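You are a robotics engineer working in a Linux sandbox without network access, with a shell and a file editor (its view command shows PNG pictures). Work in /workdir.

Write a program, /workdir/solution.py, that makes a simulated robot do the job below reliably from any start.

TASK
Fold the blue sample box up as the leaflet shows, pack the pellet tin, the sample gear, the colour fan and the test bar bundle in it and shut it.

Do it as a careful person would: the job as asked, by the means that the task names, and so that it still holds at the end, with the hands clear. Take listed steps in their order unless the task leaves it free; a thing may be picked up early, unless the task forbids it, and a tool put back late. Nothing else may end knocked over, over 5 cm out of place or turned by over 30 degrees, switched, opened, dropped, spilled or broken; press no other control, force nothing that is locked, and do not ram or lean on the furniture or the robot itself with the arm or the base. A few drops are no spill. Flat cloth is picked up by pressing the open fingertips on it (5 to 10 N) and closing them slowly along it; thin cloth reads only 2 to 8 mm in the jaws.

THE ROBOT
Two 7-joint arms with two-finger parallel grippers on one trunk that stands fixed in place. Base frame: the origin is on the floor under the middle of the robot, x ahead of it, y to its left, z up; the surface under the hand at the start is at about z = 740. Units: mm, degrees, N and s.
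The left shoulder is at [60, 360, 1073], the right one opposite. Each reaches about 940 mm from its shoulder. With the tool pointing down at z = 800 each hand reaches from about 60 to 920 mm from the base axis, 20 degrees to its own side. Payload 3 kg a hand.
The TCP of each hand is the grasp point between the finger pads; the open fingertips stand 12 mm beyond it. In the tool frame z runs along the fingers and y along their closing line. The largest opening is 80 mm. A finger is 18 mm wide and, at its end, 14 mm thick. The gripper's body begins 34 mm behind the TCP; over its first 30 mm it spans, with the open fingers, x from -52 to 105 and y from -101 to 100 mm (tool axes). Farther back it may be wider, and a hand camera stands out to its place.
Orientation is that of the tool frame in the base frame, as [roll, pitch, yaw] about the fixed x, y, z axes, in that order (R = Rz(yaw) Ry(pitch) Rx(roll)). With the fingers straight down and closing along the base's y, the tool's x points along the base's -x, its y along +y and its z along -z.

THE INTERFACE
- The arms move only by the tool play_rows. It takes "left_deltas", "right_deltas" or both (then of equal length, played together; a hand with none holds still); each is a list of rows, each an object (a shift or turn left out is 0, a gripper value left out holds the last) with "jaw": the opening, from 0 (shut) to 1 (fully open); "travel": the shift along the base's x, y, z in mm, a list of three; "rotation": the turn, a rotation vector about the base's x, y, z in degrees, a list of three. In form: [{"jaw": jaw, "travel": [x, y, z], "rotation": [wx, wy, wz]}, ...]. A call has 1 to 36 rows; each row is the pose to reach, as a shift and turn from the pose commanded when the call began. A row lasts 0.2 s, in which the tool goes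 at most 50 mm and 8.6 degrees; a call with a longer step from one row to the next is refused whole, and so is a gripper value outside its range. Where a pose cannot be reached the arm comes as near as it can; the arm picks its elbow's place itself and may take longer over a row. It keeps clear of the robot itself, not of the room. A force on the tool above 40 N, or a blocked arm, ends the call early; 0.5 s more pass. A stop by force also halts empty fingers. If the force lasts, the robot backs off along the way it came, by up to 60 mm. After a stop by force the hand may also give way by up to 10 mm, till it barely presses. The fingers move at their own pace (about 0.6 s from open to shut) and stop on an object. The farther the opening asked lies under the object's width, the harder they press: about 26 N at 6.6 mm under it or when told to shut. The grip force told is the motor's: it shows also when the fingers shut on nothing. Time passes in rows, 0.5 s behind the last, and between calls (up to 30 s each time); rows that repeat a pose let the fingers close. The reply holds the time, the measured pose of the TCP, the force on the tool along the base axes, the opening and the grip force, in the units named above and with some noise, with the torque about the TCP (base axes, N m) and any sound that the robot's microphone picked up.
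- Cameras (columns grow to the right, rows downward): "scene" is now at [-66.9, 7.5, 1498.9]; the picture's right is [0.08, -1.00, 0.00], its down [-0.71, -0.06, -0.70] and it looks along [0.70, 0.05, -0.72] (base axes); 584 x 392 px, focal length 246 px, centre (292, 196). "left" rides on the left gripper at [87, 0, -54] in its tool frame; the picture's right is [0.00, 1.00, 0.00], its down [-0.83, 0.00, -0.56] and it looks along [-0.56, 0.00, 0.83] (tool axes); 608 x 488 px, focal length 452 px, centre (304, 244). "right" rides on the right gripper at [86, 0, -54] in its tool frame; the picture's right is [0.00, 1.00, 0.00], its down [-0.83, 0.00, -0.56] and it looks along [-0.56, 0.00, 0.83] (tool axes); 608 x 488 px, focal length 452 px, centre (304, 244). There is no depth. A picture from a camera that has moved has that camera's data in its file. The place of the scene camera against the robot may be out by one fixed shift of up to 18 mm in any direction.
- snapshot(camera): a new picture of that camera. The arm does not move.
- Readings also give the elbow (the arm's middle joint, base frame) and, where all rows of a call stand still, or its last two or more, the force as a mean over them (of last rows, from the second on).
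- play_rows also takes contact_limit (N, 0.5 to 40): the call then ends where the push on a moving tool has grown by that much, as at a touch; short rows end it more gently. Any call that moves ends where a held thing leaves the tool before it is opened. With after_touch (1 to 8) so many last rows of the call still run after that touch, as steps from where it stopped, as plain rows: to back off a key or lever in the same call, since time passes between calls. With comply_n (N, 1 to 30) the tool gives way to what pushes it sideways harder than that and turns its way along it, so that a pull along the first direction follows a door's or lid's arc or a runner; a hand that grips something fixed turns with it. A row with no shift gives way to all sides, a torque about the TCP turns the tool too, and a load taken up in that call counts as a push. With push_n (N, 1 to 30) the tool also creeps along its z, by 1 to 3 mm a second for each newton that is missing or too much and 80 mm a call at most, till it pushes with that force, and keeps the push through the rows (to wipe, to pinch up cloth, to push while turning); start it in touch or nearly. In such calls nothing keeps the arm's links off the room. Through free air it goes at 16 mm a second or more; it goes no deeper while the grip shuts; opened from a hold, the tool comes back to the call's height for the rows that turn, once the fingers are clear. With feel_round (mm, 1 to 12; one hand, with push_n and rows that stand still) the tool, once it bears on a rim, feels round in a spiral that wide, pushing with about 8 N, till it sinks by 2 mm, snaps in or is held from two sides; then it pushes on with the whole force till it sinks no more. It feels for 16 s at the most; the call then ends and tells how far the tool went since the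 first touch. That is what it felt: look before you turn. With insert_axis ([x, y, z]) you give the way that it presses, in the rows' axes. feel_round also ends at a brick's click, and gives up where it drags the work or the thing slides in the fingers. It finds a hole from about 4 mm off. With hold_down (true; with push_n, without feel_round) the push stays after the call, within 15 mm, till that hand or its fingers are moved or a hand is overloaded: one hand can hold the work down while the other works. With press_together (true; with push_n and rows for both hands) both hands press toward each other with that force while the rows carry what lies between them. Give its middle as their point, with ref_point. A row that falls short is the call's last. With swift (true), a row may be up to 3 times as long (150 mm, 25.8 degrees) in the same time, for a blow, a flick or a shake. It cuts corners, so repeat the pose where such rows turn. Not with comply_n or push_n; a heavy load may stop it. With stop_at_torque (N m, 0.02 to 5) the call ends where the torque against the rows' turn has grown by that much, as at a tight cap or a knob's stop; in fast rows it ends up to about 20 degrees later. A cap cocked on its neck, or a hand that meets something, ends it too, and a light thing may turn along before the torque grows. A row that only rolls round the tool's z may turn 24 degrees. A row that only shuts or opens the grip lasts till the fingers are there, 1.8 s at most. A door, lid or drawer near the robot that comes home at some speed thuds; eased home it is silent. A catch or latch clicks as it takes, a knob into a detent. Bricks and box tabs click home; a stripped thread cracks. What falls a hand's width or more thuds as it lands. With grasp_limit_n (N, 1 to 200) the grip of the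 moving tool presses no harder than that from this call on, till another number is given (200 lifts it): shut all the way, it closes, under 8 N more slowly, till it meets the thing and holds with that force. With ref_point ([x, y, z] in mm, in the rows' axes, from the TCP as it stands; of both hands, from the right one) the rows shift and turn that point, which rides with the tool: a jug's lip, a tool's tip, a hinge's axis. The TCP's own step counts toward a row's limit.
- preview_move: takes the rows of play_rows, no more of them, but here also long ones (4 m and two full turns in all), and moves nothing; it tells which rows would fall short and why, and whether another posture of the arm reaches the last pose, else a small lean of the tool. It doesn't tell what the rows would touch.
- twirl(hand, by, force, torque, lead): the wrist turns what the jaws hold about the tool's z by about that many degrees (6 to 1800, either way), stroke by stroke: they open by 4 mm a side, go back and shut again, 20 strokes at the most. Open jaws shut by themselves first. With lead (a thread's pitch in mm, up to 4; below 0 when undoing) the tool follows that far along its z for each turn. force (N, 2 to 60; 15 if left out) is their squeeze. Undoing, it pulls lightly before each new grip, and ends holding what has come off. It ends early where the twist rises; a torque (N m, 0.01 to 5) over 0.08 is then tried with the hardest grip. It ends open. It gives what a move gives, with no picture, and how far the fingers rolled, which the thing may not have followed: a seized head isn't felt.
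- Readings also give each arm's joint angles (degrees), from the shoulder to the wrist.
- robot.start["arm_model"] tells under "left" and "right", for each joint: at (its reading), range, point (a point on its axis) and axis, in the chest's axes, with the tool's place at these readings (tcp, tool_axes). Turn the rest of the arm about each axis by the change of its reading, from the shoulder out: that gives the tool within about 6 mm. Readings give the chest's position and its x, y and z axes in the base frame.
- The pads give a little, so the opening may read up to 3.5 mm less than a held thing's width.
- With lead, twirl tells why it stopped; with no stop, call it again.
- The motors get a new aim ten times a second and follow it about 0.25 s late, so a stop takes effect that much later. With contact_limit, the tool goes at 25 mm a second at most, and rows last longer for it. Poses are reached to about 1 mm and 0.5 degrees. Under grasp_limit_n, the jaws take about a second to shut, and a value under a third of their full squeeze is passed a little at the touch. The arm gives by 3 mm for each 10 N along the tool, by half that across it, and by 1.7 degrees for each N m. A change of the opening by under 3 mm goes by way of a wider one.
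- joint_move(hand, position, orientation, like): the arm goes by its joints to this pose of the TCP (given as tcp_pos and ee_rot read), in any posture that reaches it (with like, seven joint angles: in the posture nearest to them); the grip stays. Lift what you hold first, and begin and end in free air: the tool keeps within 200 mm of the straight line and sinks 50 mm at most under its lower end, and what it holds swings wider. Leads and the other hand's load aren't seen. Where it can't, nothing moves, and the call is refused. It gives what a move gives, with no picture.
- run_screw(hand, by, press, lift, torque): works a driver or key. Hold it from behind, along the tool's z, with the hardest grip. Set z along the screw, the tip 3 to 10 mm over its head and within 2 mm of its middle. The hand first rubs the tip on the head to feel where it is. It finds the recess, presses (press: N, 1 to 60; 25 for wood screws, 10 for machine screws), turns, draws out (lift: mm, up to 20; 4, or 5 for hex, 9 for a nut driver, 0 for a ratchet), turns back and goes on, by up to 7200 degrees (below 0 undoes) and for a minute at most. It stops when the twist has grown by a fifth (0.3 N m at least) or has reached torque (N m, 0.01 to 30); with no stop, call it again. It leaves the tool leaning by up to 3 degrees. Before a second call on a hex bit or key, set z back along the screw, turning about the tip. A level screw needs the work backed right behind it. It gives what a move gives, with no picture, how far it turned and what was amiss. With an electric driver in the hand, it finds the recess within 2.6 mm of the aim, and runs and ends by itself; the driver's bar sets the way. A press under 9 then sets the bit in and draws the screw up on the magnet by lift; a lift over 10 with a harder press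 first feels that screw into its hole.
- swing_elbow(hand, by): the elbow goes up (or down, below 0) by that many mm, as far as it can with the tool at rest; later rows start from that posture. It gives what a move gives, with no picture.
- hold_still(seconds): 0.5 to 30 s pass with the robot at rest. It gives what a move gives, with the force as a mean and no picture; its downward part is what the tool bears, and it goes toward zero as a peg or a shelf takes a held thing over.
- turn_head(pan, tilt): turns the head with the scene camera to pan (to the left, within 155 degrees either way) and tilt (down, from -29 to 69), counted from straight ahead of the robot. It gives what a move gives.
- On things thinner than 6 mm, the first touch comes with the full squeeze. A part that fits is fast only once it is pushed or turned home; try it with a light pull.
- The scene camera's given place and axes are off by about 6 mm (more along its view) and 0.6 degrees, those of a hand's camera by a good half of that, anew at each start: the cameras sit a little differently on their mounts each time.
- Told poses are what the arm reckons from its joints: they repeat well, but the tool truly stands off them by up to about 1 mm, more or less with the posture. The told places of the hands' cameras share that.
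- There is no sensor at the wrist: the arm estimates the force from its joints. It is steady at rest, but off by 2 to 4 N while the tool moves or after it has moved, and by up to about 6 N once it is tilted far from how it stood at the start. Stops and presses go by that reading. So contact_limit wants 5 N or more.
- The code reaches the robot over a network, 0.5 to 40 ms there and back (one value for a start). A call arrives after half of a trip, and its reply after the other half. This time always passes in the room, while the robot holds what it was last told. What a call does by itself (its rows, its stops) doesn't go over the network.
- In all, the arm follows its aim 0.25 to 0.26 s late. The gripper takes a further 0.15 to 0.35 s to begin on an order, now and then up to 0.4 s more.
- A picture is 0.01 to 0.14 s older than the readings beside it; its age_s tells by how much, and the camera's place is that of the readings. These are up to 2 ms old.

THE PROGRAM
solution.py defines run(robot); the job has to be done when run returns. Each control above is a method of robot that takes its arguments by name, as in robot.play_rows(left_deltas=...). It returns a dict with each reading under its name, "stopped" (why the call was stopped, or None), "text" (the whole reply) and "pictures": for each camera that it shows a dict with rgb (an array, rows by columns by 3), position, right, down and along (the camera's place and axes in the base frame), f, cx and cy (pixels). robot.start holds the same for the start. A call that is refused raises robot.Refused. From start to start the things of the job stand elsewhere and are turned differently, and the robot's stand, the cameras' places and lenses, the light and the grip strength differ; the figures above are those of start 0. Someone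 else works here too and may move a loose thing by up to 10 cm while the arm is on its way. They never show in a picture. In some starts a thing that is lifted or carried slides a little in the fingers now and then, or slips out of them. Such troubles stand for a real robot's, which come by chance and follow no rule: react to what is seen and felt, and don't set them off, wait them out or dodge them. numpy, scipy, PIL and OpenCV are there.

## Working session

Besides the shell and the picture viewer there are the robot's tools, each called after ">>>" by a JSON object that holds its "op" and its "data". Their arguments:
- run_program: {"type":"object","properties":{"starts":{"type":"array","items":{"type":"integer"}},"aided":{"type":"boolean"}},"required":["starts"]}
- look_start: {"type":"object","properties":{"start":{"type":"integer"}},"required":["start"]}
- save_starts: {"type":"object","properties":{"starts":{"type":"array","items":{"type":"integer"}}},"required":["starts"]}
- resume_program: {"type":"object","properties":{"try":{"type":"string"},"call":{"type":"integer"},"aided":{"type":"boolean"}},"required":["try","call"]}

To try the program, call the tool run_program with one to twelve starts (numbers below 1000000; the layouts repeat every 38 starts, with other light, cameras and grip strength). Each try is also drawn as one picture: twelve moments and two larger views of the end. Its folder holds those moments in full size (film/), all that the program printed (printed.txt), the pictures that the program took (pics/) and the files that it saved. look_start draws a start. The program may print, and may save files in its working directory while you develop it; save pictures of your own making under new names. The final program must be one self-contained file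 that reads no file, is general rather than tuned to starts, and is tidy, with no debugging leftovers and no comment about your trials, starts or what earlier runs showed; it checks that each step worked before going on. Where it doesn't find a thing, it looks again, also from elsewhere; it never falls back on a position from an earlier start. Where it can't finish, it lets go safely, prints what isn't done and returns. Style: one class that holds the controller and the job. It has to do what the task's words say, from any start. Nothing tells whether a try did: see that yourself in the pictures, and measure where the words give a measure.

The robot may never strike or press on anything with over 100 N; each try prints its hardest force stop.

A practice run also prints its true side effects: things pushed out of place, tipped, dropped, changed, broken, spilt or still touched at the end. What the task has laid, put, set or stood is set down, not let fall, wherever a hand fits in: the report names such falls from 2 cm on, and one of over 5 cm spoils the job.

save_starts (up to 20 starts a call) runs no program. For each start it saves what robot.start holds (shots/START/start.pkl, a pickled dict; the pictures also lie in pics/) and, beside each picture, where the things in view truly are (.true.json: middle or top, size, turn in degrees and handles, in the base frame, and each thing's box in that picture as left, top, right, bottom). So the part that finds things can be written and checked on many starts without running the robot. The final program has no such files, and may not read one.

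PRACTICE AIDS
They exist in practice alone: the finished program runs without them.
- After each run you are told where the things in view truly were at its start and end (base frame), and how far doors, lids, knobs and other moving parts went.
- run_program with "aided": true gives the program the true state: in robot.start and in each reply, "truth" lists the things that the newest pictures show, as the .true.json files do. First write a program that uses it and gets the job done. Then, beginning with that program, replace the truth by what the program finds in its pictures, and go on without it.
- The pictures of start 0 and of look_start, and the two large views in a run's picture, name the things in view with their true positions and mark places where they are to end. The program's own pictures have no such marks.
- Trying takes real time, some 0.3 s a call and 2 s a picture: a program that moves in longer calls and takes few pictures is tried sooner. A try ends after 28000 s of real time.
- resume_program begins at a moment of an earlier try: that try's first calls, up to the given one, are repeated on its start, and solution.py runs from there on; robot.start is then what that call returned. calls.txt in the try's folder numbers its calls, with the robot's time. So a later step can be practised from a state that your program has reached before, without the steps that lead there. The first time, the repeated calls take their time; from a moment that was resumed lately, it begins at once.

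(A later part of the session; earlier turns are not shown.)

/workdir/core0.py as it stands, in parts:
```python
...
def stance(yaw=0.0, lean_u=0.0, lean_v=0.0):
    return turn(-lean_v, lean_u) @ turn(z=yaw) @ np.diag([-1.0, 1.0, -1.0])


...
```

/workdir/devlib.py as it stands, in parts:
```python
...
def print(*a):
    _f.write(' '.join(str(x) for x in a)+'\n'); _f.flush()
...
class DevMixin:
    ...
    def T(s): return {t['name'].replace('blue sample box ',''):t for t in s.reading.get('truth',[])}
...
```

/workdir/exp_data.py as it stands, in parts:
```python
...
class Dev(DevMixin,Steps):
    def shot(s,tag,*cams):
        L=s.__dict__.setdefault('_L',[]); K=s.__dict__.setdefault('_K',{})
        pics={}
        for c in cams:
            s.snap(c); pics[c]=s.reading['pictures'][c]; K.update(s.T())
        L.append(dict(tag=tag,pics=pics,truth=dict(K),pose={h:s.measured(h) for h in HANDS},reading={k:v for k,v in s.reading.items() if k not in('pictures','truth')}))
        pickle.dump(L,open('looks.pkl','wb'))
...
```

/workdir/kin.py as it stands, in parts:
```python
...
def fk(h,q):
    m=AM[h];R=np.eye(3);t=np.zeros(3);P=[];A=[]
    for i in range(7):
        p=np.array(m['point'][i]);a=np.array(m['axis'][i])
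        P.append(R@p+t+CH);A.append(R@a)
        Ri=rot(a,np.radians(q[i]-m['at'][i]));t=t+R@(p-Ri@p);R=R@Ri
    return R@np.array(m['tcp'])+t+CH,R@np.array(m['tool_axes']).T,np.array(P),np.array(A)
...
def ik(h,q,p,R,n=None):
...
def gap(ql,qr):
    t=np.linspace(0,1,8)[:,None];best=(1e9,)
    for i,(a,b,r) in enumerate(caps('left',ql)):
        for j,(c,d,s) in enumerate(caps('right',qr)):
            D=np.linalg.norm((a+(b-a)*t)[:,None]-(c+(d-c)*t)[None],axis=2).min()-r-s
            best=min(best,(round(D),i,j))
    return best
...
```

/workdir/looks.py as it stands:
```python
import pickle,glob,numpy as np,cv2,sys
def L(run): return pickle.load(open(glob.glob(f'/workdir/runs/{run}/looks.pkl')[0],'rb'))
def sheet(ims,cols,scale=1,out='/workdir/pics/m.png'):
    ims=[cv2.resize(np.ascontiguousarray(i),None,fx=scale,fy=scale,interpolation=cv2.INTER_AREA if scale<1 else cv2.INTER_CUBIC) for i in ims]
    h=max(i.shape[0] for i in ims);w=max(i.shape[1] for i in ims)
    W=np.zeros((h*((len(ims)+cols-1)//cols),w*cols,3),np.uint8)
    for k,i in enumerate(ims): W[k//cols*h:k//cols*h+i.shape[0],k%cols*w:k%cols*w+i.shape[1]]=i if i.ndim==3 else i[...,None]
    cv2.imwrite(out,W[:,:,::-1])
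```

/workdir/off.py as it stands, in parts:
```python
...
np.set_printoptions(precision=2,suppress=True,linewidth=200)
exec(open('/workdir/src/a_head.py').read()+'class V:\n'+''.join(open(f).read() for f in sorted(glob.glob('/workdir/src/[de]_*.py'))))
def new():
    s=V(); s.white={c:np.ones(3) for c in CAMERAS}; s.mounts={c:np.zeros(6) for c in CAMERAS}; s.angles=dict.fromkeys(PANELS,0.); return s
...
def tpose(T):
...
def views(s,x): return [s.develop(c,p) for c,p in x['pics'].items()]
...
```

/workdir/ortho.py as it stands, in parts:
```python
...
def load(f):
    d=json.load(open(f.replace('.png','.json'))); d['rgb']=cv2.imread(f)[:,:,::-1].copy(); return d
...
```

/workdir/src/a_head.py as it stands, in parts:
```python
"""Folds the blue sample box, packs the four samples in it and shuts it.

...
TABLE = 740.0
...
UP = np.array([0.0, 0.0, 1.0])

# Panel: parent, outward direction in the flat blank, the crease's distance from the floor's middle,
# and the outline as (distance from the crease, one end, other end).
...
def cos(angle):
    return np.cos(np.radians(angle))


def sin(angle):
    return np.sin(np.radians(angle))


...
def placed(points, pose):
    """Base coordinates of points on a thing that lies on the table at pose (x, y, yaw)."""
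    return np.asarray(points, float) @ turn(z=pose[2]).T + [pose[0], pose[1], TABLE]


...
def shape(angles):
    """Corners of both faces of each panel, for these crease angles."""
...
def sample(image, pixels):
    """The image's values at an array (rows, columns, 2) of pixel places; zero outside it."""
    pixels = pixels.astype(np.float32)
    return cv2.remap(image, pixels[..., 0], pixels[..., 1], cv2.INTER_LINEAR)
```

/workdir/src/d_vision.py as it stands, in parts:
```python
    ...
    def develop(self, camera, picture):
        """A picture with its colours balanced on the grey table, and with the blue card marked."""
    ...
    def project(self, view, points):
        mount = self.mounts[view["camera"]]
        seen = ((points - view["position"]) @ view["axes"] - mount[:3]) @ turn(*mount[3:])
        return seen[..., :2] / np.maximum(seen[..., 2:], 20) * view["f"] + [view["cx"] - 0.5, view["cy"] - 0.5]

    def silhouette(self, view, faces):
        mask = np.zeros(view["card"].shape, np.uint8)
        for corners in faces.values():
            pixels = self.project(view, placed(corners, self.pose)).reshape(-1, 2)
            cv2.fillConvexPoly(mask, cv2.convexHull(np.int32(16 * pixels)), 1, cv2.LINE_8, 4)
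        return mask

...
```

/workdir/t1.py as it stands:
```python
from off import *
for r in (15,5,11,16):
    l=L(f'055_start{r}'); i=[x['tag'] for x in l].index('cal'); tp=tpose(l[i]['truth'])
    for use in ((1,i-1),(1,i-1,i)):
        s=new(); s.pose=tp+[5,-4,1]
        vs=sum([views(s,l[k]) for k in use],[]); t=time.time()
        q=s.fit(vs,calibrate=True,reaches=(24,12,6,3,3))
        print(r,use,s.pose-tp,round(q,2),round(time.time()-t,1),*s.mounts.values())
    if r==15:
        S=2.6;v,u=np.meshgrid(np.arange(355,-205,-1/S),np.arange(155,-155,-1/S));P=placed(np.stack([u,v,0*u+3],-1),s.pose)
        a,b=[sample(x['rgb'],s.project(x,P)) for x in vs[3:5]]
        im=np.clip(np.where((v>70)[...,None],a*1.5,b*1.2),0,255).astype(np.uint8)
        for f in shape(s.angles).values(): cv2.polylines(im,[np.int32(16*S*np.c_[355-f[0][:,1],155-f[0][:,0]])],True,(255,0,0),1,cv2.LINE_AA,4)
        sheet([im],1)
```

```bash
cd /workdir && python - <<'EOF'
import re
p='src/a_head.py';s=open(p).read()
a=s.index('# Panel: parent');b=s.index('def cos')
s=s[:a]+'''# Outlines: (distance from the crease, one end, other end).
SIDE_WALL = [(0, -83.3, 83.3), (51, -83.3, 83.3)]
FAR_EAR = [(0, 94.5, 140.5), (38.7, 94.5, 140.5), (59, 94.5, 130.8)]
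NEAR_EAR = [(distance, -high, -low) for distance, low, high in FAR_EAR]
WING = [(0, 144, 295.3), (15, 149.3, 289.4), (29, 165.2, 283.8), (43.1, 191.4, 278.2)]
# Panel: parent, outward direction in the flat blank, the crease's distance from the floor's middle, outline.
PANELS = {
    "floor": (None, (0, 1), -86.5, [(0, -91.5, 91.5), (173, -91.5, 91.5)]),
    "far side": ("floor", (1, 0), 91.5, SIDE_WALL),
    "near side": ("floor", (-1, 0), 91.5, SIDE_WALL),
    "far front ear": ("far side", (0, -1), 83.3, FAR_EAR),
    "far back ear": ("far side", (0, 1), 83.3, FAR_EAR),
    "near front ear": ("near side", (0, -1), 83.3, NEAR_EAR),
    "near back ear": ("near side", (0, 1), 83.3, NEAR_EAR),
    "front wall": ("floor", (0, -1), 86.5, [(0, -91.5, 91.5), (50.9, -91.5, 91.5)]),
    "wall top": ("front wall", (0, -1), 137.4, [(0, -88.5, 88.5), (6.8, -88.5, 88.5)]),
    "inner wall": ("wall top", (0, -1), 144.2, [(0, -88.5, 88.5), (48.6, -86, 86)]),
    "back wall": ("floor", (0, 1), 86.5, [(0, -91.5, 91.5), (51.2, -91.5, 91.5)]),
    "lid": ("back wall", (0, 1), 137.7, [(0, -87, 87), (163, -87, 87)]),
    "far wing": ("lid", (1, 0), 87, WING),
    "near wing": ("lid", (-1, 0), 87, WING),
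    "flap": ("lid", (0, 1), 300.7, [(0, -82.8, 82.8), (43.7, -70.7, 70.7)]),
}


'''+s[b:]
open(p,'w').write(s)
EOF
python t1.py; cat > t5.py <<'EOF'
from off import *
from scipy.optimize import minimize
l=L('055_start16'); i=10; tp=tpose(l[i]['truth']); print(l[i]['truth']['leaflet'])
s=new(); s.pose=tp.copy()
vs=sum([views(s,l[k]) for k in (1,i-1,i)],[])
s.fit(vs,calibrate=True,reaches=(24,12,6,3,3))
def pl(x,H=110,W=150,st=.5):
    a,h=np.meshgrid(np.arange(W,-W,-st),np.arange(H,-10,-st))
    return placed(np.stack([h*sin(x[1]),a,h*cos(x[1])],-1),(x[0],201,x[2]))
def c(x):
    P=pl(x);I=[sample(v['card'],s.project(v,P)) for v in (vs[0],vs[6],vs[7],vs[2])]
    return sum(np.abs(a-I[0]).mean() for a in I[1:])
x=minimize(c,[728,19,0.1],method='Nelder-Mead',options=dict(initial_simplex=np.array([728,19,0])+np.r_[np.zeros((1,3)),np.diag([5,3,1])])).x;print(x)
P=pl(x,300,230,1)
sheet([np.clip(sample(v['rgb'],s.project(v,P))*1.3,0,255).astype(np.uint8) for v in (vs[0],vs[2],vs[6])]+[np.uint8(255*sample(v['card'],s.project(v,P))) for v in (vs[0],vs[2],vs[6])],3)
for v in (vs[0],vs[2]):
    m=(sample(v['card'],s.project(v,P))>.5).astype(np.uint8)
    for k in cv2.findContours(m,cv2.RETR_EXTERNAL,cv2.CHAIN_APPROX_NONE)[0]:
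        if cv2.contourArea(k)>1500: print([(230-a,300-b) for a,b in cv2.approxPolyDP(k,2.5,True)[:,0].tolist()])
for r in (15,5,11,16):
    for x in L(f'055_start{r}'):
        if x['tag'] in('survey',) or x is None: print(r,x['reading']['left_joint angles'],x['reading']['right_joint angles'])
    print('  home',x['reading']['left_joint angles'],x['reading']['right_joint angles'],x['truth'].get('leaflet',{}).get('centre'),x['truth'].get('leaflet',{}).get('yaw'))
print(pickle.load(open('shots/0/start.pkl','rb'))['arm_model']['left']['range'],pickle.load(open('shots/0/start.pkl','rb'))['arm_model']['right']['range'])
EOF
python t5.py
```

```text
15 (1, 10) [ 0.34 -0.34  0.04] 0.96 0.6 [ 2.67 -0.89  0.06  0.02 -0.33  0.07] [-3.98 -1.16  6.09 -0.14  0.39 -0.11] [-4.13  0.84  0.36  0.79 -0.63 -0.18]
15 (1, 10, 11) [ 0.01 -0.94 -0.04] 0.93 0.6 [ 3.39  0.11  0.49  0.08 -0.45  0.13] [-3.   -1.29  5.77 -0.1   0.29 -0.06] [-3.98  1.02  0.04  0.79 -0.61 -0.12]
5 (1, 7) [-0.51 -0.71 -0.14] 0.91 0.7 [-0.29 -1.24 -4.18  0.15  0.08  0.2 ] [-1.68 -1.12 -6.28  0.04 -0.44 -0.14] [ 3.6   5.67 13.05 -0.24  0.51 -0.16]
5 (1, 7, 8) [-1.67 -1.2  -0.29] 0.77 0.7 [-0.73 -0.23 -4.05  0.23  0.04  0.37] [ 0.28 -0.95 -6.71  0.11 -0.54 -0.04] [ 3.98  7.02 13.42 -0.21  0.48 -0.04]
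11 (1, 8) [2.43 0.19 0.13] 0.87 0.6 [ 0.4  -0.77 -8.08 -0.18  0.03  0.21] [-1.02  1.26 -3.12  0.17  0.19 -0.19] [ 4.18  3.9   1.12  0.13  0.28 -0.26]
11 (1, 8, 9) [2.03 0.28 0.12] 0.84 0.8 [-0.43 -0.94 -8.09 -0.18  0.08  0.24] [-0.2   1.25 -2.93  0.17  0.13 -0.23] [ 4.18  3.84  0.67  0.11  0.27 -0.26]
16 (1, 9) [ 0.12  0.08 -0.07] 0.81 0.6 [ 1.06 -1.86  0.92 -0.29 -0.06  0.2 ] [-1.87  2.91 -9.07  0.2   0.07  0.  ] [-3.85  9.09 -0.54 -0.12  0.17 -0.4 ]
16 (1, 9, 10) [ 0.12 -0.47 -0.13] 0.93 0.7 [ 2.15 -1.37  1.03 -0.27 -0.2   0.2 ] [-1.35  1.97 -9.59  0.14  0.01  0.04] [-3.6   9.06 -0.6  -0.13  0.19 -0.35]
{'name': 'leaflet', 'centre': [823.0, 201.0, 873.0], 'size': [420.0, 193.0, 265.0], 'yaw': -90.0, 'tilt': 0, 'foot_top_z': [740.0, 1005.0]}
[719.13  34.77   0.44]
[(-73, 85), (-71, 25), (-129, 24), (-132, 84)]
[(120, 92), (141, 57), (142, 40), (83, 27), (61, 59), (57, 77)]
[(-114, 139), (-173, 126), (-197, 165), (-168, 174), (-136, 175)]
[(193, 232), (187, 222), (167, 220), (164, 215), (130, 207), (115, 210), (107, 222), (114, 232), (147, 240), (156, 237), (169, 244), (187, 241)]
[(-78, 82), (-73, 72), (-75, 29), (-84, 25), (-125, 28), (-129, 43), (-126, 80), (-116, 84)]
[(121, 88), (136, 64), (139, 48), (113, 36), (90, 31), (81, 35), (64, 61), (63, 75), (95, 86)]
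[(-133, 176), (-118, 154), (-116, 139), (-168, 127), (-186, 153), (-188, 163), (-182, 168)]
15 [0.7, -39.0, -0.4, 131.5, -0.4, 87.6, 0.4] [12.3, -39.7, -8.5, 131.4, -5.4, 88.0, 5.9]
  home [12.6, 1.0, -9.8, 131.5, 0.2, 47.5, -80.3] [24.3, 18.1, 0.2, 107.8, -0.4, 54.1, -72.3] [914.0, 143.0, 873.0] -84.0
5 [-35.6, -44.0, 23.7, 130.8, 16.2, 90.7, -18.0] [6.9, -39.4, -4.8, 131.5, -3.0, 87.7, 3.2]
  home [-39.2, 9.4, 38.0, 122.8, -7.7, 50.1, -77.9] [17.6, 30.6, 10.3, 88.7, -5.9, 61.3, -69.2] [992.0, 168.0, 873.0] -95.0
11 [2.0, -39.0, -1.3, 131.4, -0.8, 87.7, 1.0] [3.9, -39.2, -2.7, 131.4, -1.7, 87.7, 1.8]
  home [15.1, -25.8, -6.5, 159.2, -3.6, 46.4, -50.2] [7.6, 19.3, 20.0, 107.5, -8.1, 54.7, -86.8] [922.0, 108.0, 873.0] -89.0
16 [-6.7, -39.2, 4.7, 131.4, 2.9, 87.6, -3.2] [11.8, -39.6, -8.2, 131.4, -5.2, 88.0, 5.6]
  home [0.9, 1.6, -14.9, 130.8, 0.4, 47.5, -116.1] [33.9, 12.1, 11.5, 116.9, -2.8, 51.1, -31.1] [823.0, 201.0, 873.0] -90.0
[[-164.0, 164.0], [-99.0, 99.0], [-164.0, 164.0], [6.0, 174.0], [-164.0, 164.0], [-33.0, 179.0], [-209.0, 119.0]] [[-164.0, 164.0], [-99.0, 99.0], [-164.0, 164.0], [6.0, 174.0], [-164.0, 164.0], [-33.0, 179.0], [-209.0, 119.0]]
```

View /workdir/pics/m.png

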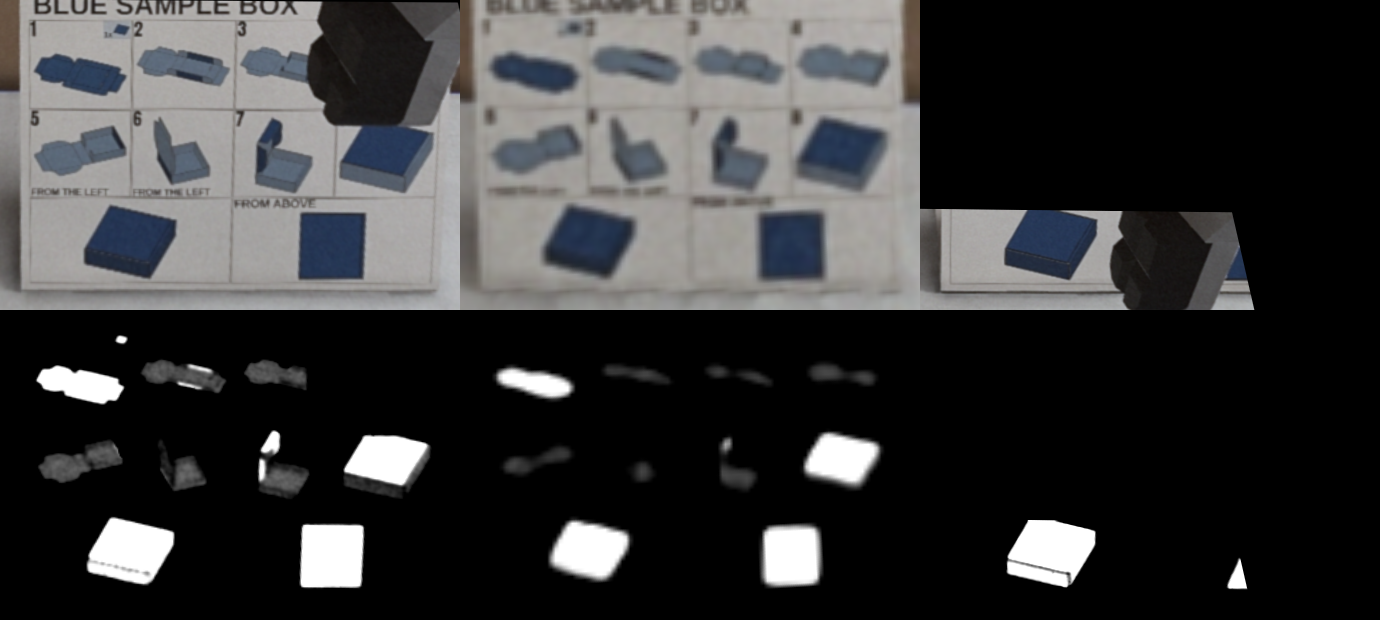

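```bash
cd /workdir && cat > src/e_room.py <<'EOF'
    def search(self, views, points, weights, pose, span, swing):
        """The pose within span and swing at which points of positive weight fall on blue and the others don't."""
        step = span / 16
        while step > 1:
            steps = np.arange(-span, span + 0.1, step)
            shifts, best = np.array(list(product(steps, steps, [0]))), []
            for yaw in pose[2] + np.arange(-swing, swing + 0.1, step / 4):
                spots = placed(points, (*pose[:2], yaw)) + shifts[:, None]
                scores = sum(sample(view["card"], self.project(view, spots)) @ weights for view in views)
                best.append((scores.max(), *(pose[:2] + shifts[scores.argmax(), :2]), yaw))
            pose, span, swing, step = np.array(max(best)[1:]), step, step / 4, step / 3
        return pose

    def search_box(self, view, span, swing):
        points = np.array(list(product(range(-180, 181, 18), range(-230, 390, 18), [3])))
        inside = sample(self.silhouette(view, shape(self.angles)), self.project(view, placed([points], self.pose)))
        self.pose = self.search([view], points, inside[0] - 0.4, self.pose, span, swing)

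    def find_leaflet(self, views):
        """Finds the leaflet by its four dark drawings."""
        across, up = np.array(list(product(range(-200, 201, 12), range(18, 250, 12)))).T
        drawn = np.any([np.hypot((across - a) / wide, (up - b) / high) < 1 for a, b, wide, high in DRAWINGS], axis=0)
        points = np.c_[up * sin(SLOPE), across, up * cos(SLOPE)]
        pose = self.search(views[-1:], points, drawn - 0.2, np.array([self.table[0, 0] + 450, 50, 0]), 300, 25)
        self.leaflet = self.search(views, points, drawn - 0.4, pose, 20, 0.5)
        return sample(views[-1]["card"], self.project(views[-1], placed([points[drawn]], self.leaflet))).mean() > 0.45

    def find_table(self, view):
        """Finds the light table top's bounds at its dark rim."""
        def edge(start, direction):
            way = np.arange(0, 1100, 3.0)[:, None] * direction + start
            band = way[:, None] + np.arange(-90, 91, 10)[:, None] * np.cross(direction, UP)
            red = np.median(sample(view["rgb"][..., 0], self.project(view, band)), axis=1)
            dark = np.argmax(red[15:] < 0.6 * red[:-15])
            return way[15 + dark]

        front = edge(np.array([self.pose[0] + 100, self.pose[1] - 300, TABLE]), np.array([-1, 0, 0]))[0]
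        right, left = (edge(np.array([front + 150, self.pose[1] + away, TABLE]), np.array([0, np.sign(away), 0]))[1]
                       for away in (-240, 340))
        self.table = np.array([[front, right], [front + 700, left]])

    def detect(self, view, name, middle, span):
        """The pose of a sample that lies on the table within span of middle, or None."""
        length, width, level = ITEMS[name]
        step = 1.0 if span < 200 else 2.0
        steps = np.arange(-span, span, step)
        ground = np.stack(np.meshgrid(middle[0] + steps, middle[1] + steps, [TABLE + level]), -1)[:, :, 0]
        top = sample(view["rgb"], self.project(view, ground))
        top *= ((ground[..., :2] > self.table[0] - 25) & (ground[..., :2] < self.table[1] + 25)).all(2)[..., None]

        def disc(outer, inner=0.0):
            radius = step * np.hypot(*np.mgrid[-int(outer / step):int(outer / step) + 1,
                                               -int(outer / step):int(outer / step) + 1])
            return np.uint8((radius <= outer) & (radius >= inner))

        if name == "sample gear":
            light = cv2.GaussianBlur(top.min(2), (0, 0), 1.5 / step)
            ring, brightest = cv2.erode(light, disc(17, 9)), cv2.dilate(top.max(2), disc(17, 9))
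            hole = (ring - light) / (ring + 20) * (ring > 0.7 * brightest)
            return np.array([*ground.reshape(-1, 3)[hole.argmax(), :2], 0]) if hole.max() > 0.15 else None
        red, green, blue = cv2.split(cv2.GaussianBlur(top, (0, 0), 1.2 / step) + 5)
        warm, yellowish = (red > 1.55 * green) & (red > 45), green - blue > 0.16 * (red - blue)
        mask = {"colour fan": (green > 1.35 * red) & (green > 1.2 * blue),
                "test bar bundle": warm & yellowish, "pellet tin": warm & ~yellowish}[name]
        mask = cv2.morphologyEx(np.uint8(mask), cv2.MORPH_OPEN, disc(3))
        peak = ground.reshape(-1, 3)[cv2.GaussianBlur(np.float32(mask), (0, 0), 0.4 * length / step).argmax()]
        spots = ground[mask > 0]
        spots = np.float32(spots - peak)[np.linalg.norm(spots - peak, axis=1) < 0.7 * length, :2]
        if len(spots) * step ** 2 < 0.25 * length * width:
            return None
        hull = cv2.moments(cv2.convexHull(np.ascontiguousarray(spots)))
        yaw = np.degrees(np.arctan2(2 * hull["mu11"], hull["mu20"] - hull["mu02"])) / 2
        if not 0.8 < np.ptp(spots @ [cos(yaw), sin(yaw)]) / length < 1.3:
            return None
        return np.array([peak[0] + hull["m10"] / hull["m00"], peak[1] + hull["m01"] / hull["m00"], yaw])

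EOF
python - <<'EOF'
p='/workdir/src/a_head.py';s=open(p).read()
s=s.replace('''}


def cos''','''}
# Sample: length, width where it is gripped, height at which its colour shows.
ITEMS = {"pellet tin": (46, 48, 18), "sample gear": (46, 46, 16),
         "colour fan": (70, 34, 15), "test bar bundle": (75, 12, 8)}
# The leaflet's lean, and its dark drawings as ellipses on its face.
SLOPE = 35.0
DRAWINGS = [(-101, 54, 34, 34), (100, 59, 41, 30), (-155, 153, 40, 22), (150, 226, 42, 14)]


def cos''')
open(p,'w').write(s)
EOF
cat > t6.py <<'EOF'
from off import *
import json
def err(p,t,n):
    if p is None: return '-'
    e=p[:2]-t['centre'][:2]; return f"({e[0]:.0f},{e[1]:.0f}"+(f",{(p[2]-t['yaw']+90)%180-90:.0f})" if ITEMS[n][0]>60 else ')')
for r in (15,5,11,16):
    l=L(f'055_start{r}'); i=[x['tag'] for x in l].index('cal'); T=l[i]['truth']; tp=tpose(T)
    s=new(); s.pose=np.array([600.,0,0]); vs=views(s,l[1]); t=time.time()
    s.search_box(vs[2],280,50); a=s.pose-tp; q=s.fit(vs,calibrate=True); b=s.pose-tp
    s.fit(vs+views(s,l[i-1]),calibrate=True); s.find_table(vs[2]); ok=s.find_leaflet(vs)
    print(r,a,b,q,s.pose-tp,s.table.ravel(),ok,placed([104,0,0],s.leaflet)[:2]-T['leaflet']['centre'][:2],s.leaflet[2]-90-T['leaflet']['yaw'],time.time()-t)
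    for n in ITEMS:
        print('  ',n,*[err(s.detect(v,n,s.table.mean(0),700),T[n],n) for v in vs],'|',*[err(s.detect(views(s,x)[0],n,T[n]['centre'],150),T[n],n) for x in l if n in x['tag']])
for r in range(20):
    st=pickle.load(open(f'shots/{r}/start.pkl','rb'));T={t['name']:t for f in glob.glob(f'shots/{r}/pics/*.true.json') for t in json.load(open(f))['things']}
    s=new(); s.pose=np.array([600.,0,0]); v=s.develop('scene',st['pictures']['scene']); s.search_box(v,280,50); s.find_table(v)
    print(r,np.round(s.pose-[*T['blue sample box']['centre'][:2],T['blue sample box']['yaw']]),s.table.ravel().round(),np.diff(s.table[:,1]).round(),s.find_leaflet([v]),s.leaflet.round(),*[err(s.detect(v,n,s.table.mean(0),700),T[n],n) for n in ITEMS])
EOF
python t6.py
```

```text
15 [ -9.6  -11.63   0.26] [ 0.01 -1.9  -0.04] 0.9333333333333333 [ 0.37 -0.31  0.04] [ 379.8  -551.24 1079.8   754.76] True [-1.46  3.15] -0.7708333333333286 4.044831991195679
   pellet tin - (1,0) - | (1,-0) (1,-1)
   sample gear (521,458) (-1,-0) (-1,-0) | (-1,-1) (-1,-1)
   colour fan (-0,2,-0) - (-1,4,1) | (-1,-1,0) (-0,-1,-0)
   test bar bundle (1,2,-1) - (-1,2,-1) | (-0,-1,0) (-0,-1,1)
5 [13.8  17.   -0.65] [ 4.84  3.69 -0.03] 0.9655172413793104 [-0.51 -0.74 -0.14] [ 478.14 -503.63 1178.14  802.37] True [0.02 2.72] -0.8125 3.977031946182251
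   pellet tin - (-2,2) (-0,-2) | (-2,2)
   sample gear (394,449) (-2,1) - | (-3,1) (-2,1)
   colour fan (1,1,-0) - (3,3,-1) | (-1,0,0)
   test bar bundle (2,0,2) - (3,2,3) | (0,-1,1)
11 [ 6.31 14.36  1.35] [ 6.34 -0.23  0.1 ] 0.9743589743589743 [2.44 0.19 0.13] [ 383.4  -551.83 1083.4   757.17] True [0.4  2.34] -0.3541666666666714 4.140745639801025
   pellet tin - (3,0) (3,-0) | (3,-0) (4,-1)
   sample gear - (4,-1) - | (2,-2)
   colour fan (2,2,1) - (2,5,-1) | (2,2,0) (3,2,0)
   test bar bundle (2,2,-0) - (3,5,-2) | (2,2,-0)
16 [ 9.75  3.26 -1.32] [ 2.38 -1.06  0.09] 0.9032258064516129 [ 0.12  0.1  -0.07] [ 329.86 -500.88 1029.86  805.12] True [-2.05  4.45] 0.020833333333328596 3.8847572803497314
   pellet tin - (0,0) (-1,0) | (1,-0) (2,-1)
   sample gear - (1,0) (1,0) | (1,-1) (1,-1)
   colour fan (2,2,-0) - (3,5,2) | (2,0,-0)
   test bar bundle (1,2,-0) - (1,4,-2) | (1,0,0) (2,-0,-0)
0 [ 7. -6. -1.] [ 494. -616. 1194.  708.] [1324.] True [888. 110.  14.] (16,-11) - (14,3,-1) (17,0,2)
1 [11.  6.  0.] [ 385. -598. 1085.  705.] [1303.] True [796. 112.   3.] - - (3,5,1) (3,4,-0)
2 [  4. -30.  -2.] [ 438. -740. 1138.  575.] [1315.] True [ 838. -140.   -2.] (9,-31) - (13,-23,-0) (10,-23,-1)
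3 [15. -1.  0.] [ 489. -662. 1189.  650.] [1312.] True [900. -71.   5.] - - (12,-0,-1) (15,-4,-0)
4 [12. 12.  0.] [ 382. -696. 1082.  632.] [1327.] True [791. -10.   7.] - (4,7) (13,22,0) -
5 [13. 15.  1.] [ 483. -497. 1183.  839.] [1336.] True [912. 197.  -6.] (12,6) (9,5) (18,29,-1) (22,31,2)
6 [ 4. -3.  1.] [ 429. -657. 1129.  640.] [1297.] True [824. -24.  -1.] (1,-5) (-2,-6) (-1,-7,-1) (-3,-7,0)
7 [1. 2. 0.] [ 373. -656. 1073.  653.] [1309.] True [817. -56. -16.] (-8,-3) - (-4,-0,-1) (-2,-1,1)
8 [19.  6. -1.] [ 500. -650. 1200.  671.] [1321.] True [943.  -4.  13.] (24,-1) (22,5) (27,13,-1) (30,13,-1)
9 [14. 12.  2.] [ 488. -644. 1188.  665.] [1309.] True [924. -85.  20.] - (10,8) (8,13,1) (10,13,-2)
10 [ 1. 17. -0.] [ 324. -530. 1024.  773.] [1303.] True [756.  30.   4.] (-9,16) - (-1,20,-2) (-4,16,-2)
11 [ 4. 16.  1.] [ 382. -539. 1082.  773.] [1312.] True [818. 120.   0.] (1,8) - (5,15,1) (6,15,-1)
12 [11. -1.  1.] [ 444. -563. 1144.  752.] [1315.] True [821. 149.  -3.] (18,-9) - - (6,1,0)
13 [20. -9.  1.] [ 441. -623. 1141.  698.] [1321.] True [889.   5.   7.] (14,-19) - (20,-3,-2) (17,-6,-1)
14 [10. 20.  1.] [ 437. -584. 1137.  722.] [1306.] True [870. -47.   5.] (6,13) - (11,17,-3) (3,14,-0)
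15 [ -9. -12.  -0.] [ 367. -566. 1067.  725.] [1291.] True [788. 117.   6.] - - (-12,-18,0) (-17,-25,-0)
16 [19.  5.  0.] [ 340. -502. 1040.  816.] [1318.] True [738. 206.  -0.] (9,-1) (11,-1) (22,11,-1) (20,12,-2)
17 [-5. -4.  1.] [ 421. -614. 1121.  695.] [1309.] True [850.  79. -12.] (-8,-10) (-9,-9) (-14,-3,-1) (-20,-5,2)
18 [-4.  7. -0.] [ 470. -544. 1170.  750.] [1294.] True [865. 229.  -2.] (-8,5) - (-8,-2,1) (-6,-0,-2)
19 [16.  0.  2.] [ 341. -664. 1041.  654.] [1318.] True [766. -69.  16.] (15,-7) (16,-10) (12,3,2) (14,1,0)
```

```bash
cd /workdir && cat > k4.py <<'EOF'
from kin import *
import kin
from core0 import stance
np.set_printoptions(precision=0,suppress=True,linewidth=200)
def standby(h,j1):
    q=np.array([j1,-39-abs(j1)/8,-j1*.67,131,-j1*.45,88,j1*.5]);y=360 if h=='left' else -360
    return ik(h,q,np.array([400,y,1230.]),stance(),8)
PA={'far0':((150,20,2),stance(),(-55,-20,5),stance(0,-15)),'far1':((65,42,28),stance(0,25),(-55,-20,5),stance(0,-15)),
'near0':((18,10,7),stance(0,25),(-150,0,2),stance()),'near1':((18,10,7),stance(0,25),(-130,-42,30),stance(0,-25)),'near2':((18,10,7),stance(0,25),(-65,-42,28),stance(0,-25)),
'front':((-20,50,9),stance(-15,12,26),(50,-82,5),stance(0,3)),
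'fwing':((65,280,14),stance(0,17),(-55,195,5),stance(0,-15)),'fwing0':((135,245,2),stance(),(-55,195,5),stance(0,-15)),
'nwing0':((12,250,7),stance(0,25),(-135,240,2),stance()),'nwing':((12,250,7),stance(0,25),(-62,200,14),stance(0,-17)),
'flap':((0,350,2),stance(-90),(0,188,3),stance(90)),'back':((40,54,230),stance(0,0,-50),(-91.5,-15,53),stance(0,-15)),
'cage':((0,55,58),stance(0,0,28),(0,-85,75),stance(90,0,-35))}
B=[(480,10,3),(540,10,3),(605,10,3)]
for jl,jr in ((0,0),(-30,-30),(30,30),(0,-30),(-30,0),(-55,-55)):
    q0={'left':standby('left',jl),'right':standby('right',jr)}
    print(jl,jr,*q0.values(),'elbows',fk('left',q0['left'])[2][3],fk('right',q0['right'])[2][3]);o=[]
    H=[(pose(b,'left',(0,290,230),stance(-90),q0['left']),pose(b,'right',(0,-150,230),stance(90),q0['right'])) for b in B]
    for n,(l,Lq,r,Rq) in PA.items():
        Q=[(pose(b,'left',l,Lq,h[0]),pose(b,'right',r,Rq,h[1])) for b,h in zip(B,H)];rg=np.array(AM['left']['range'])
        Q=np.array(Q);m=np.minimum(Q-rg[:,0],rg[:,1]-Q)
        o.append(f"{n}:{min(gap(*q)[0] for q in Q)}/{np.abs(Q[:,:,5]).min():.0f}/{m.min():.0f}")
    print('   ',*o)
EOF
python k4.py
```

```text
0 0 [  0. -39.   0. 131.   0.  88.   0.] [  0. -39.   0. 131.   0.  88.   0.] elbows [ -75.  360. 1370.] [ -75. -360. 1370.]
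    far0:7/0/32 far1:54/0/33 near0:24/11/30 near1:76/9/0 near2:56/5/22 front:-5/27/43 fwing:48/23/43 fwing0:36/23/43 nwing0:45/35/43 nwing:43/23/44 flap:-9/6/22 back:27/7/30 cage:70/21/38
-30 -30 [-30. -43.  20. 131.  13.  90. -15.] [-30. -43.  20. 131.  13.  90. -15.] elbows [ -62.  257. 1358.] [ -61. -257. 1358.]
    far0:29/6/24 far1:70/6/24 near0:37/14/32 near1:88/7/0 near2:45/3/0 front:42/17/39 fwing:47/29/31 fwing0:24/22/31 nwing0:35/38/41 nwing:37/29/28 flap:38/6/22 back:29/13/21 cage:80/9/36
30 30 [ 30. -43. -20. 131. -13.  90.  15.] [ 30. -43. -20. 131. -13.  90.  15.] elbows [ -62.  463. 1358.] [ -62. -463. 1358.]
    far0:-24/2/26 far1:1/2/31 near0:-15/14/32 near1:3/7/18 near2:-4/1/22 front:-41/33/44 fwing:12/25/35 fwing0:-10/25/35 nwing0:-14/39/38 nwing:3/25/36 flap:-43/11/25 back:-29/4/28 cage:69/36/39
0 -30 [  0. -39.   0. 131.   0.  88.   0.] [-30. -43.  20. 131.  13.  90. -15.] elbows [ -75.  360. 1370.] [ -61. -257. 1358.]
    far0:7/6/24 far1:54/6/24 near0:24/14/32 near1:80/7/0 near2:32/3/0 front:23/28/43 fwing:48/29/31 fwing0:36/23/31 nwing0:45/38/41 nwing:43/29/28 flap:-5/6/22 back:27/13/21 cage:73/15/36
-30 0 [-30. -43.  20. 131.  13.  90. -15.] [  0. -39.   0. 131.   0.  88.   0.] elbows [ -62.  257. 1358.] [ -75. -360. 1370.]
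    far0:29/0/33 far1:70/0/33 near0:37/11/30 near1:82/9/0 near2:67/5/22 front:9/17/39 fwing:47/23/43 fwing0:24/22/43 nwing0:35/35/43 nwing:37/23/44 flap:21/6/22 back:29/7/30 cage:80/9/36
-55 -55 [-52. -50.  33. 130.  25.  95. -28.] [-52. -50.  33. 130.  25.  95. -28.] elbows [ -27.  175. 1328.] [ -27. -175. 1328.]
    far0:41/11/20 far1:79/11/20 near0:44/22/28 near1:105/17/0 near2:69/9/0 front:3/12/26 fwing:48/37/32 fwing0:27/26/32 nwing0:27/45/30 nwing:33/36/29 flap:65/12/23 back:-90/15/27 cage:143/2/31
```

```bash
cd /workdir && cat > k5.py <<'EOF'
exec(open('k4.py').read().split("for jl,jr")[0])
print(pickle.load(open('shots/12/start.pkl','rb'))['left_joint angles'],pickle.load(open('shots/12/start.pkl','rb'))['right_joint angles'])
for jr in (10,0,-15,-30):
  for b in B:
   for yw in (0,):
    q=pose(b,'right',(0,-150,230),stance(90),standby('right',jr));o=[]
    for p,A in (((-150,-150,230),stance(yw)),((-150,0,2),stance(yw)),((-130,-42,30),stance(yw,-25)),((-65,-42,28),stance(yw,-25)),((-110,-42,90),stance(yw,-25)),((-110,-150,230),stance(yw,-25)),((0,-150,230),stance(90))):
        q=pose(b,'right',p,A,q);o.append(q)
    print(jr,b[0],o[1],o[2],o[3][4:],o[-1])
EOF
python k5.py; python - <<'EOF'
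import pickle,numpy as np
np.set_printoptions(precision=0,suppress=True,linewidth=200)
D=pickle.load(open('/workdir/runs/046_start12/D.pkl','rb'))
for d in [d for d in D if d['h']=='right'][12:32]: print(round(d['t']),d['meas'][0],np.array(d['q']))
EOF
```

```text
[6.9, -19.1, 5.9, 152.2, 2.6, 46.9, 10.7] [14.9, -9.7, 5.7, 144.9, 1.4, 44.8, 19.5]
10 480 [ 42.  26.   8. 143. -17.  12.  63.] [107.  36. -55. 153. -38. -12.  96.] [-42. -11.  92.] [ 164.    6. -137.  138.    6.   47.  -70.]
10 540 [ 43.  29.   4. 136.  -7.  15.  49.] [ 92.  34. -45. 149. -20. -11.  73.] [-24.  -8.  70.] [ 164.   -5. -139.  127.   -5.   49.  -65.]
10 605 [ 44.  33.  -1. 127.   2.  20.  38.] [ 77.  35. -35. 141.  -8.  -9.  56.] [-11.  -5.  52.] [ 150.  -23. -124.  114.  -23.   55.  -56.]
0 480 [ 33.  27.  14. 142. -30.  13.  72.] [ 99.  33. -53. 142. -95.  -7. 119.] [-79. -10. 119.] [115. -44. -82. 134. -50.  64. -30.]
0 540 [ 35.  29.  10. 136. -18.  16.  58.] [ 93.  36. -50. 146. -45. -11.  95.] [-48.  -7.  91.] [124. -46. -91. 124. -51.  67. -34.]
0 605 [ 36.  33.   6. 127.  -9.  20.  46.] [ 77.  35. -38. 140. -26.  -9.  71.] [-29.  -4.  67.] [ 138.  -35. -109.  112.  -38.   61.  -46.]
-15 480 [ 19.  30.  27. 140. -47.  18.  85.] [  41.   20.    4.  144. -100.   18.  119.] [-97.  16. 119.] [ 78.  -7. -50. 138.  -7.  47. -60.]
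-15 540 [ 22.  31.  20. 135. -34.  19.  70.] [ 63.  26. -24. 137. -95.   5. 119.] [-82.   2. 117.] [ 89.  10. -65. 127.  12.  49. -77.]
-15 605 [ 24.  34.  16. 127. -24.  22.  56.] [ 73.  35. -39. 135. -61.  -6. 102.] [-57.  -0.  90.] [ 52.  16. -32. 114.  11.  53. -78.]
-30 480 [ 37.  26.  12. 143. -24.  12.  68.] [107.  38. -60. 149. -62. -13. 118.] [-66. -11. 114.] [116. -50. -82. 134. -54.  68. -27.]
-30 540 [  9.  35.  32. 133. -49.  24.  80.] [ 27.  24.  11. 138. -99.  18. 119.] [-93.  16. 119.] [ 48.   5. -24. 127.   3.  48. -71.]
-30 605 [ 13.  37.  26. 125. -38.  25.  66.] [ 44.  29. -11. 130. -88.   8. 119.] [-75.   7. 103.] [ 34.  14. -13. 115.   4.  52. -74.]
24 [511.   5. 757.] [ 40.  36.  -4. 124. -37.   8.  66.]
45 [511.   5. 757.] [ 40.  36.  -4. 124. -37.   8.  66.]
46 [409.   2. 764.] [ 28.  29.  14. 134. -22.  19.  56.]
48 [409.   2. 765.] [ 28.  29.  14. 134. -22.  19.  55.]
50 [409.   2. 765.] [ 28.  29.  14. 134. -22.  19.  55.]
51 [409.   2. 765.] [ 28.  29.  14. 134. -22.  19.  55.]
52 [418.   4. 760.] [ 28.  31.  14. 132. -22.  19.  55.]
54 [418.   3. 755.] [ 29.  31.  14. 132. -23.  18.  55.]
55 [403.   2. 758.] [ 26.  30.  17. 133. -20.  21.  53.]
56 [408.   2. 753.] [ 26.  32.  17. 132. -20.  21.  52.]
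57 [409.   3. 754.] [ 26.  32.  17. 132. -20.  22.  52.]
59 [414.   4. 776.] [ 24.  29.  19. 132. -18.  25.  50.]
61 [407. -41. 756.] [ 26.  28.  12. 139. -23.  14.  53.]
63 [414. -40. 753.] [ 26.  29.  13. 138. -23.  15.  52.]
67 [491. -30. 777.] [ 70.  37. -36. 133. -48.  -9.  86.]
88 [440. -36. 828.] [ 82.  25. -46. 144. -53.  -4.  89.]
90 [ 458. -124.  832.] [ 22.  13.   8. 145.  -4.  22.  26.]
92 [ 458. -124.  832.] [ 22.  13.   8. 145.  -4.  22.  26.]
94 [ 458. -124.  832.] [ 22.  13.   8. 145.  -4.  22.  26.]
94 [ 458. -124.  832.] [ 22.  13.   8. 145.  -4.  22.  26.]
```

```bash
cd /workdir && cat > k5.py <<'EOF'
exec(open('k4.py').read().split("for jl,jr")[0])
for j in (-15,-25):
  print(standby('left',j))
  for b in B: print(pose(b,'left',(0,290,230),stance(-90),standby('left',j)),pose(b,'right',(0,-150,230),stance(90),standby('right',j)))
EOF
python k5.py; grep -n "" runs/046_start12/log.txt | sed -n '1,16p;58,78p' | cut -c1-150; sed -n 1,200p runs/051_start12/log.txt | cut -c1-140 | head -14;  sed -n 1,200p runs/052_start12/log.txt | cut -c1-140 | head -10
```

```text
[-15. -40.  10. 131.   7.  88.  -7.]
[  5. -16.   3. 151.   1.  45. -80.] [  8.  -5.  19. 138.   2.  46. -67.]
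[  2.  -6.   6. 140.   1.  46. -80.] [  5.   4.  20. 127.  -2.  48. -67.]
[ -2.   4.   8. 128.  -1.  48. -80.] [  2.  14.  20. 115.  -6.  52. -67.]
[-25. -41.  17. 131.  11.  89. -12.]
[ -5. -17.  14. 151.   6.  46. -83.] [ -3.  -5.  30. 138.   4.  46. -68.]
[ -9.  -7.  17. 140.   3.  46. -82.] [ -7.   5.  31. 127.  -3.  48. -66.]
[-13.   4.  20. 128.  -2.  48. -79.] [ -8.  16.  32. 114. -10.  53. -64.]
1:low 0.2999999999999772 shift -0.7757772224624944
2:held 43s l[66.4,42.2,26.0]F[5,-1,5]g0 r[-45.9,-8.8,5.2]F[-6,-1,31]g80 box -1.0,1.1,0.6 RS=140 RFE=-12 RBE=-12
3:low 0.7002376001352331 shift 0.8973576557940532
4:!!handgap 9
5:held 86s l[19.7,10.5,6.2]F[4,-2,23]g80 r[-66.9,-41.0,25.3]F[-4,-1,7]g0 box 1.2,0.9,0.8 LS=141 RS=82 LFE=-12 RFE=-0 LBE=-12 RBE=-0
6:SIDES 88s l[19.6,10.5,6.2]F[3,-1,24]g80 r[-119.4,-41.6,76.6]F[0,1,-0]g0 box 1.2,0.9,0.8 LS=84 RS=82 LFE=-0 LBE=-0
7:EARS 163s l[-64.8,121.8,77.7]F[-2,0,0]g0 r[0.2,-172.0,5.2]F[-0,-0,12]g80 box -0.4,0.0,0.0 LS=80 LFE=88 RFE=89 LBE=91
8: 167s r[50.0,-213.7,5.6]F[0,0,1]g0 box -0.2,0.1,-0.0 RBE=91
9: 168s l[-19.9,50.3,15.2]F[-2,0,1]g0 box -0.1,0.1,-0.1 RS=80
10: 170s l[-19.6,50.8,8.0]F[-0,-2,9]g0 box 5.2,0.3,-0.1 RS=86
11: 171s l[-19.9,50.6,6.6]F[-4,-0,17]g0 box 5.2,0.3,-0.1
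12: 173s r[50.2,-213.6,0.5]F[-2,-1,5]g0 box 5.2,0.3,-0.1
13: 175s r[50.0,-208.2,1.2]F[-0,-6,-0]g0 box 5.2,0.3,-0.1
14: 178s r[50.7,-166.7,74.7]F[-1,-5,3]g0 box 5.3,1.1,0.1 FW=32 WT=18 IW=14
15: 182s r[49.8,-80.2,70.6]F[-0,-5,3]g0 box 5.3,1.1,0.1 FW=50 WT=85 IW=9
16: 184s r[49.9,-182.5,37.3]F[-1,-2,2]g0 box 5.3,1.1,0.2 FW=23 WT=43 IW=1
58:    ~~~~~~~~~^^^^^^^^^^^^^^^^^
59:  File "solution.py", line 313, in play
60:    return super().play(rows,**k)
61:           ~~~~~~~~~~~~^^^^^^^^^^
62:  File "solution.py", line 92, in play
63:    raise Trouble(stopped)
64:<run_path>.Trouble: stopped in row 5 (left hand): the force on the tool passed its limit at 40 N (the readings are from after the stop); the comman
65:
state from /workdir/runs/050_start12/state.pkl 338.0
!!handgap 3
 350s l[-0.4,249.0,162.8]F[-1,-4,-4]g2 box 0.5,-0.3,-0.3 tilt2 LS=89 RS=89 LBE=91 FW=90 WT=81 IW=98 BW=40 FL=52 LW=95 RW=89
 352s l[-0.4,249.8,161.1]F[-1,-0,0]g39 box 0.9,-1.1,-0.5 tilt1 BW=38
 353s l[-0.3,246.4,218.2]F[-1,-0,0]g39 box 1.1,-1.1,-0.7 tilt1
BACK 353s l[-0.3,246.4,218.2]F[-1,-0,0]g39 r[-91.7,-14.2,52.5]F[-1,2,21]g79 box 1.1,-1.1,-0.7 tilt1 LS=89 RS=89 LBE=91 FW=90 WT=81 IW=98 BW=
 354s r[-90.7,-13.7,53.2]F[1,0,4]g80 box 2.2,-1.3,-1.1
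 358s r[0.6,-85.2,99.2]F[-2,-0,0]g80 box 2.2,-1.3,-1.1
 359s r[-0.1,-84.6,60.9]F[-1,-1,2]g80 box 0.0,0.0,-0.0
 361s r[-0.3,-85.6,54.5]F[-2,-1,14]g80 box 0.0,-0.0,-0.0
 362s r[-0.3,-85.5,54.5]F[-3,-2,17]g80 box 0.0,-0.0,-0.0
 365s l[-0.2,371.3,109.4]F[0,-1,1]g0 box 0.0,-0.0,-0.0
 370s l[1.0,80.8,142.5]F[-3,-0,1]g0 box 0.1,-0.0,-0.1 BW=90 LID=8 FL=56
 373s l[0.3,26.0,122.1]F[-3,1,1]g0 box 0.0,-0.0,-0.1 tilt1 LID=44
state from /workdir/runs/051_start12/state.pkl 370.4
 372s l[0.6,61.1,138.2]F[-2,2,2]g0 box 0.0,-0.0,-0.0 tilt1 RS=89 LFE=91 LBE=91 RBE=91 FW=90 WT=81 IW=98 BW=90 LID=19 FL=56 LW=94 RW=89
 376s l[-0.0,86.3,102.1]F[-0,2,4]g80 box 0.1,-0.0,-0.0
 377s l[0.1,67.3,72.1]F[-0,0,4]g80 box 0.0,0.0,-0.1 LS=89 LID=41
 378s r[-0.1,-86.1,54.2]F[-2,-3,4]g80 box 0.0,0.0,-0.1
 380s r[-0.5,-150.0,89.7]F[-0,-2,2]g80 box -0.2,-6.0,-0.2 LID=37
 381s l[0.8,61.5,68.8]F[-2,-1,4]g80 box -0.2,-13.0,-0.4 LID=44
 382s l[0.8,57.2,64.5]F[-3,0,4]g80 box -0.5,-16.1,-0.5 LID=54
 383s l[0.4,55.3,59.3]F[-1,1,2]g80 box -1.9,-18.9,-0.5 LID=63
 384s r[0.9,-106.1,89.8]F[-1,-4,0]g80 box -1.2,-20.0,-0.4 LID=60 FL=86
```

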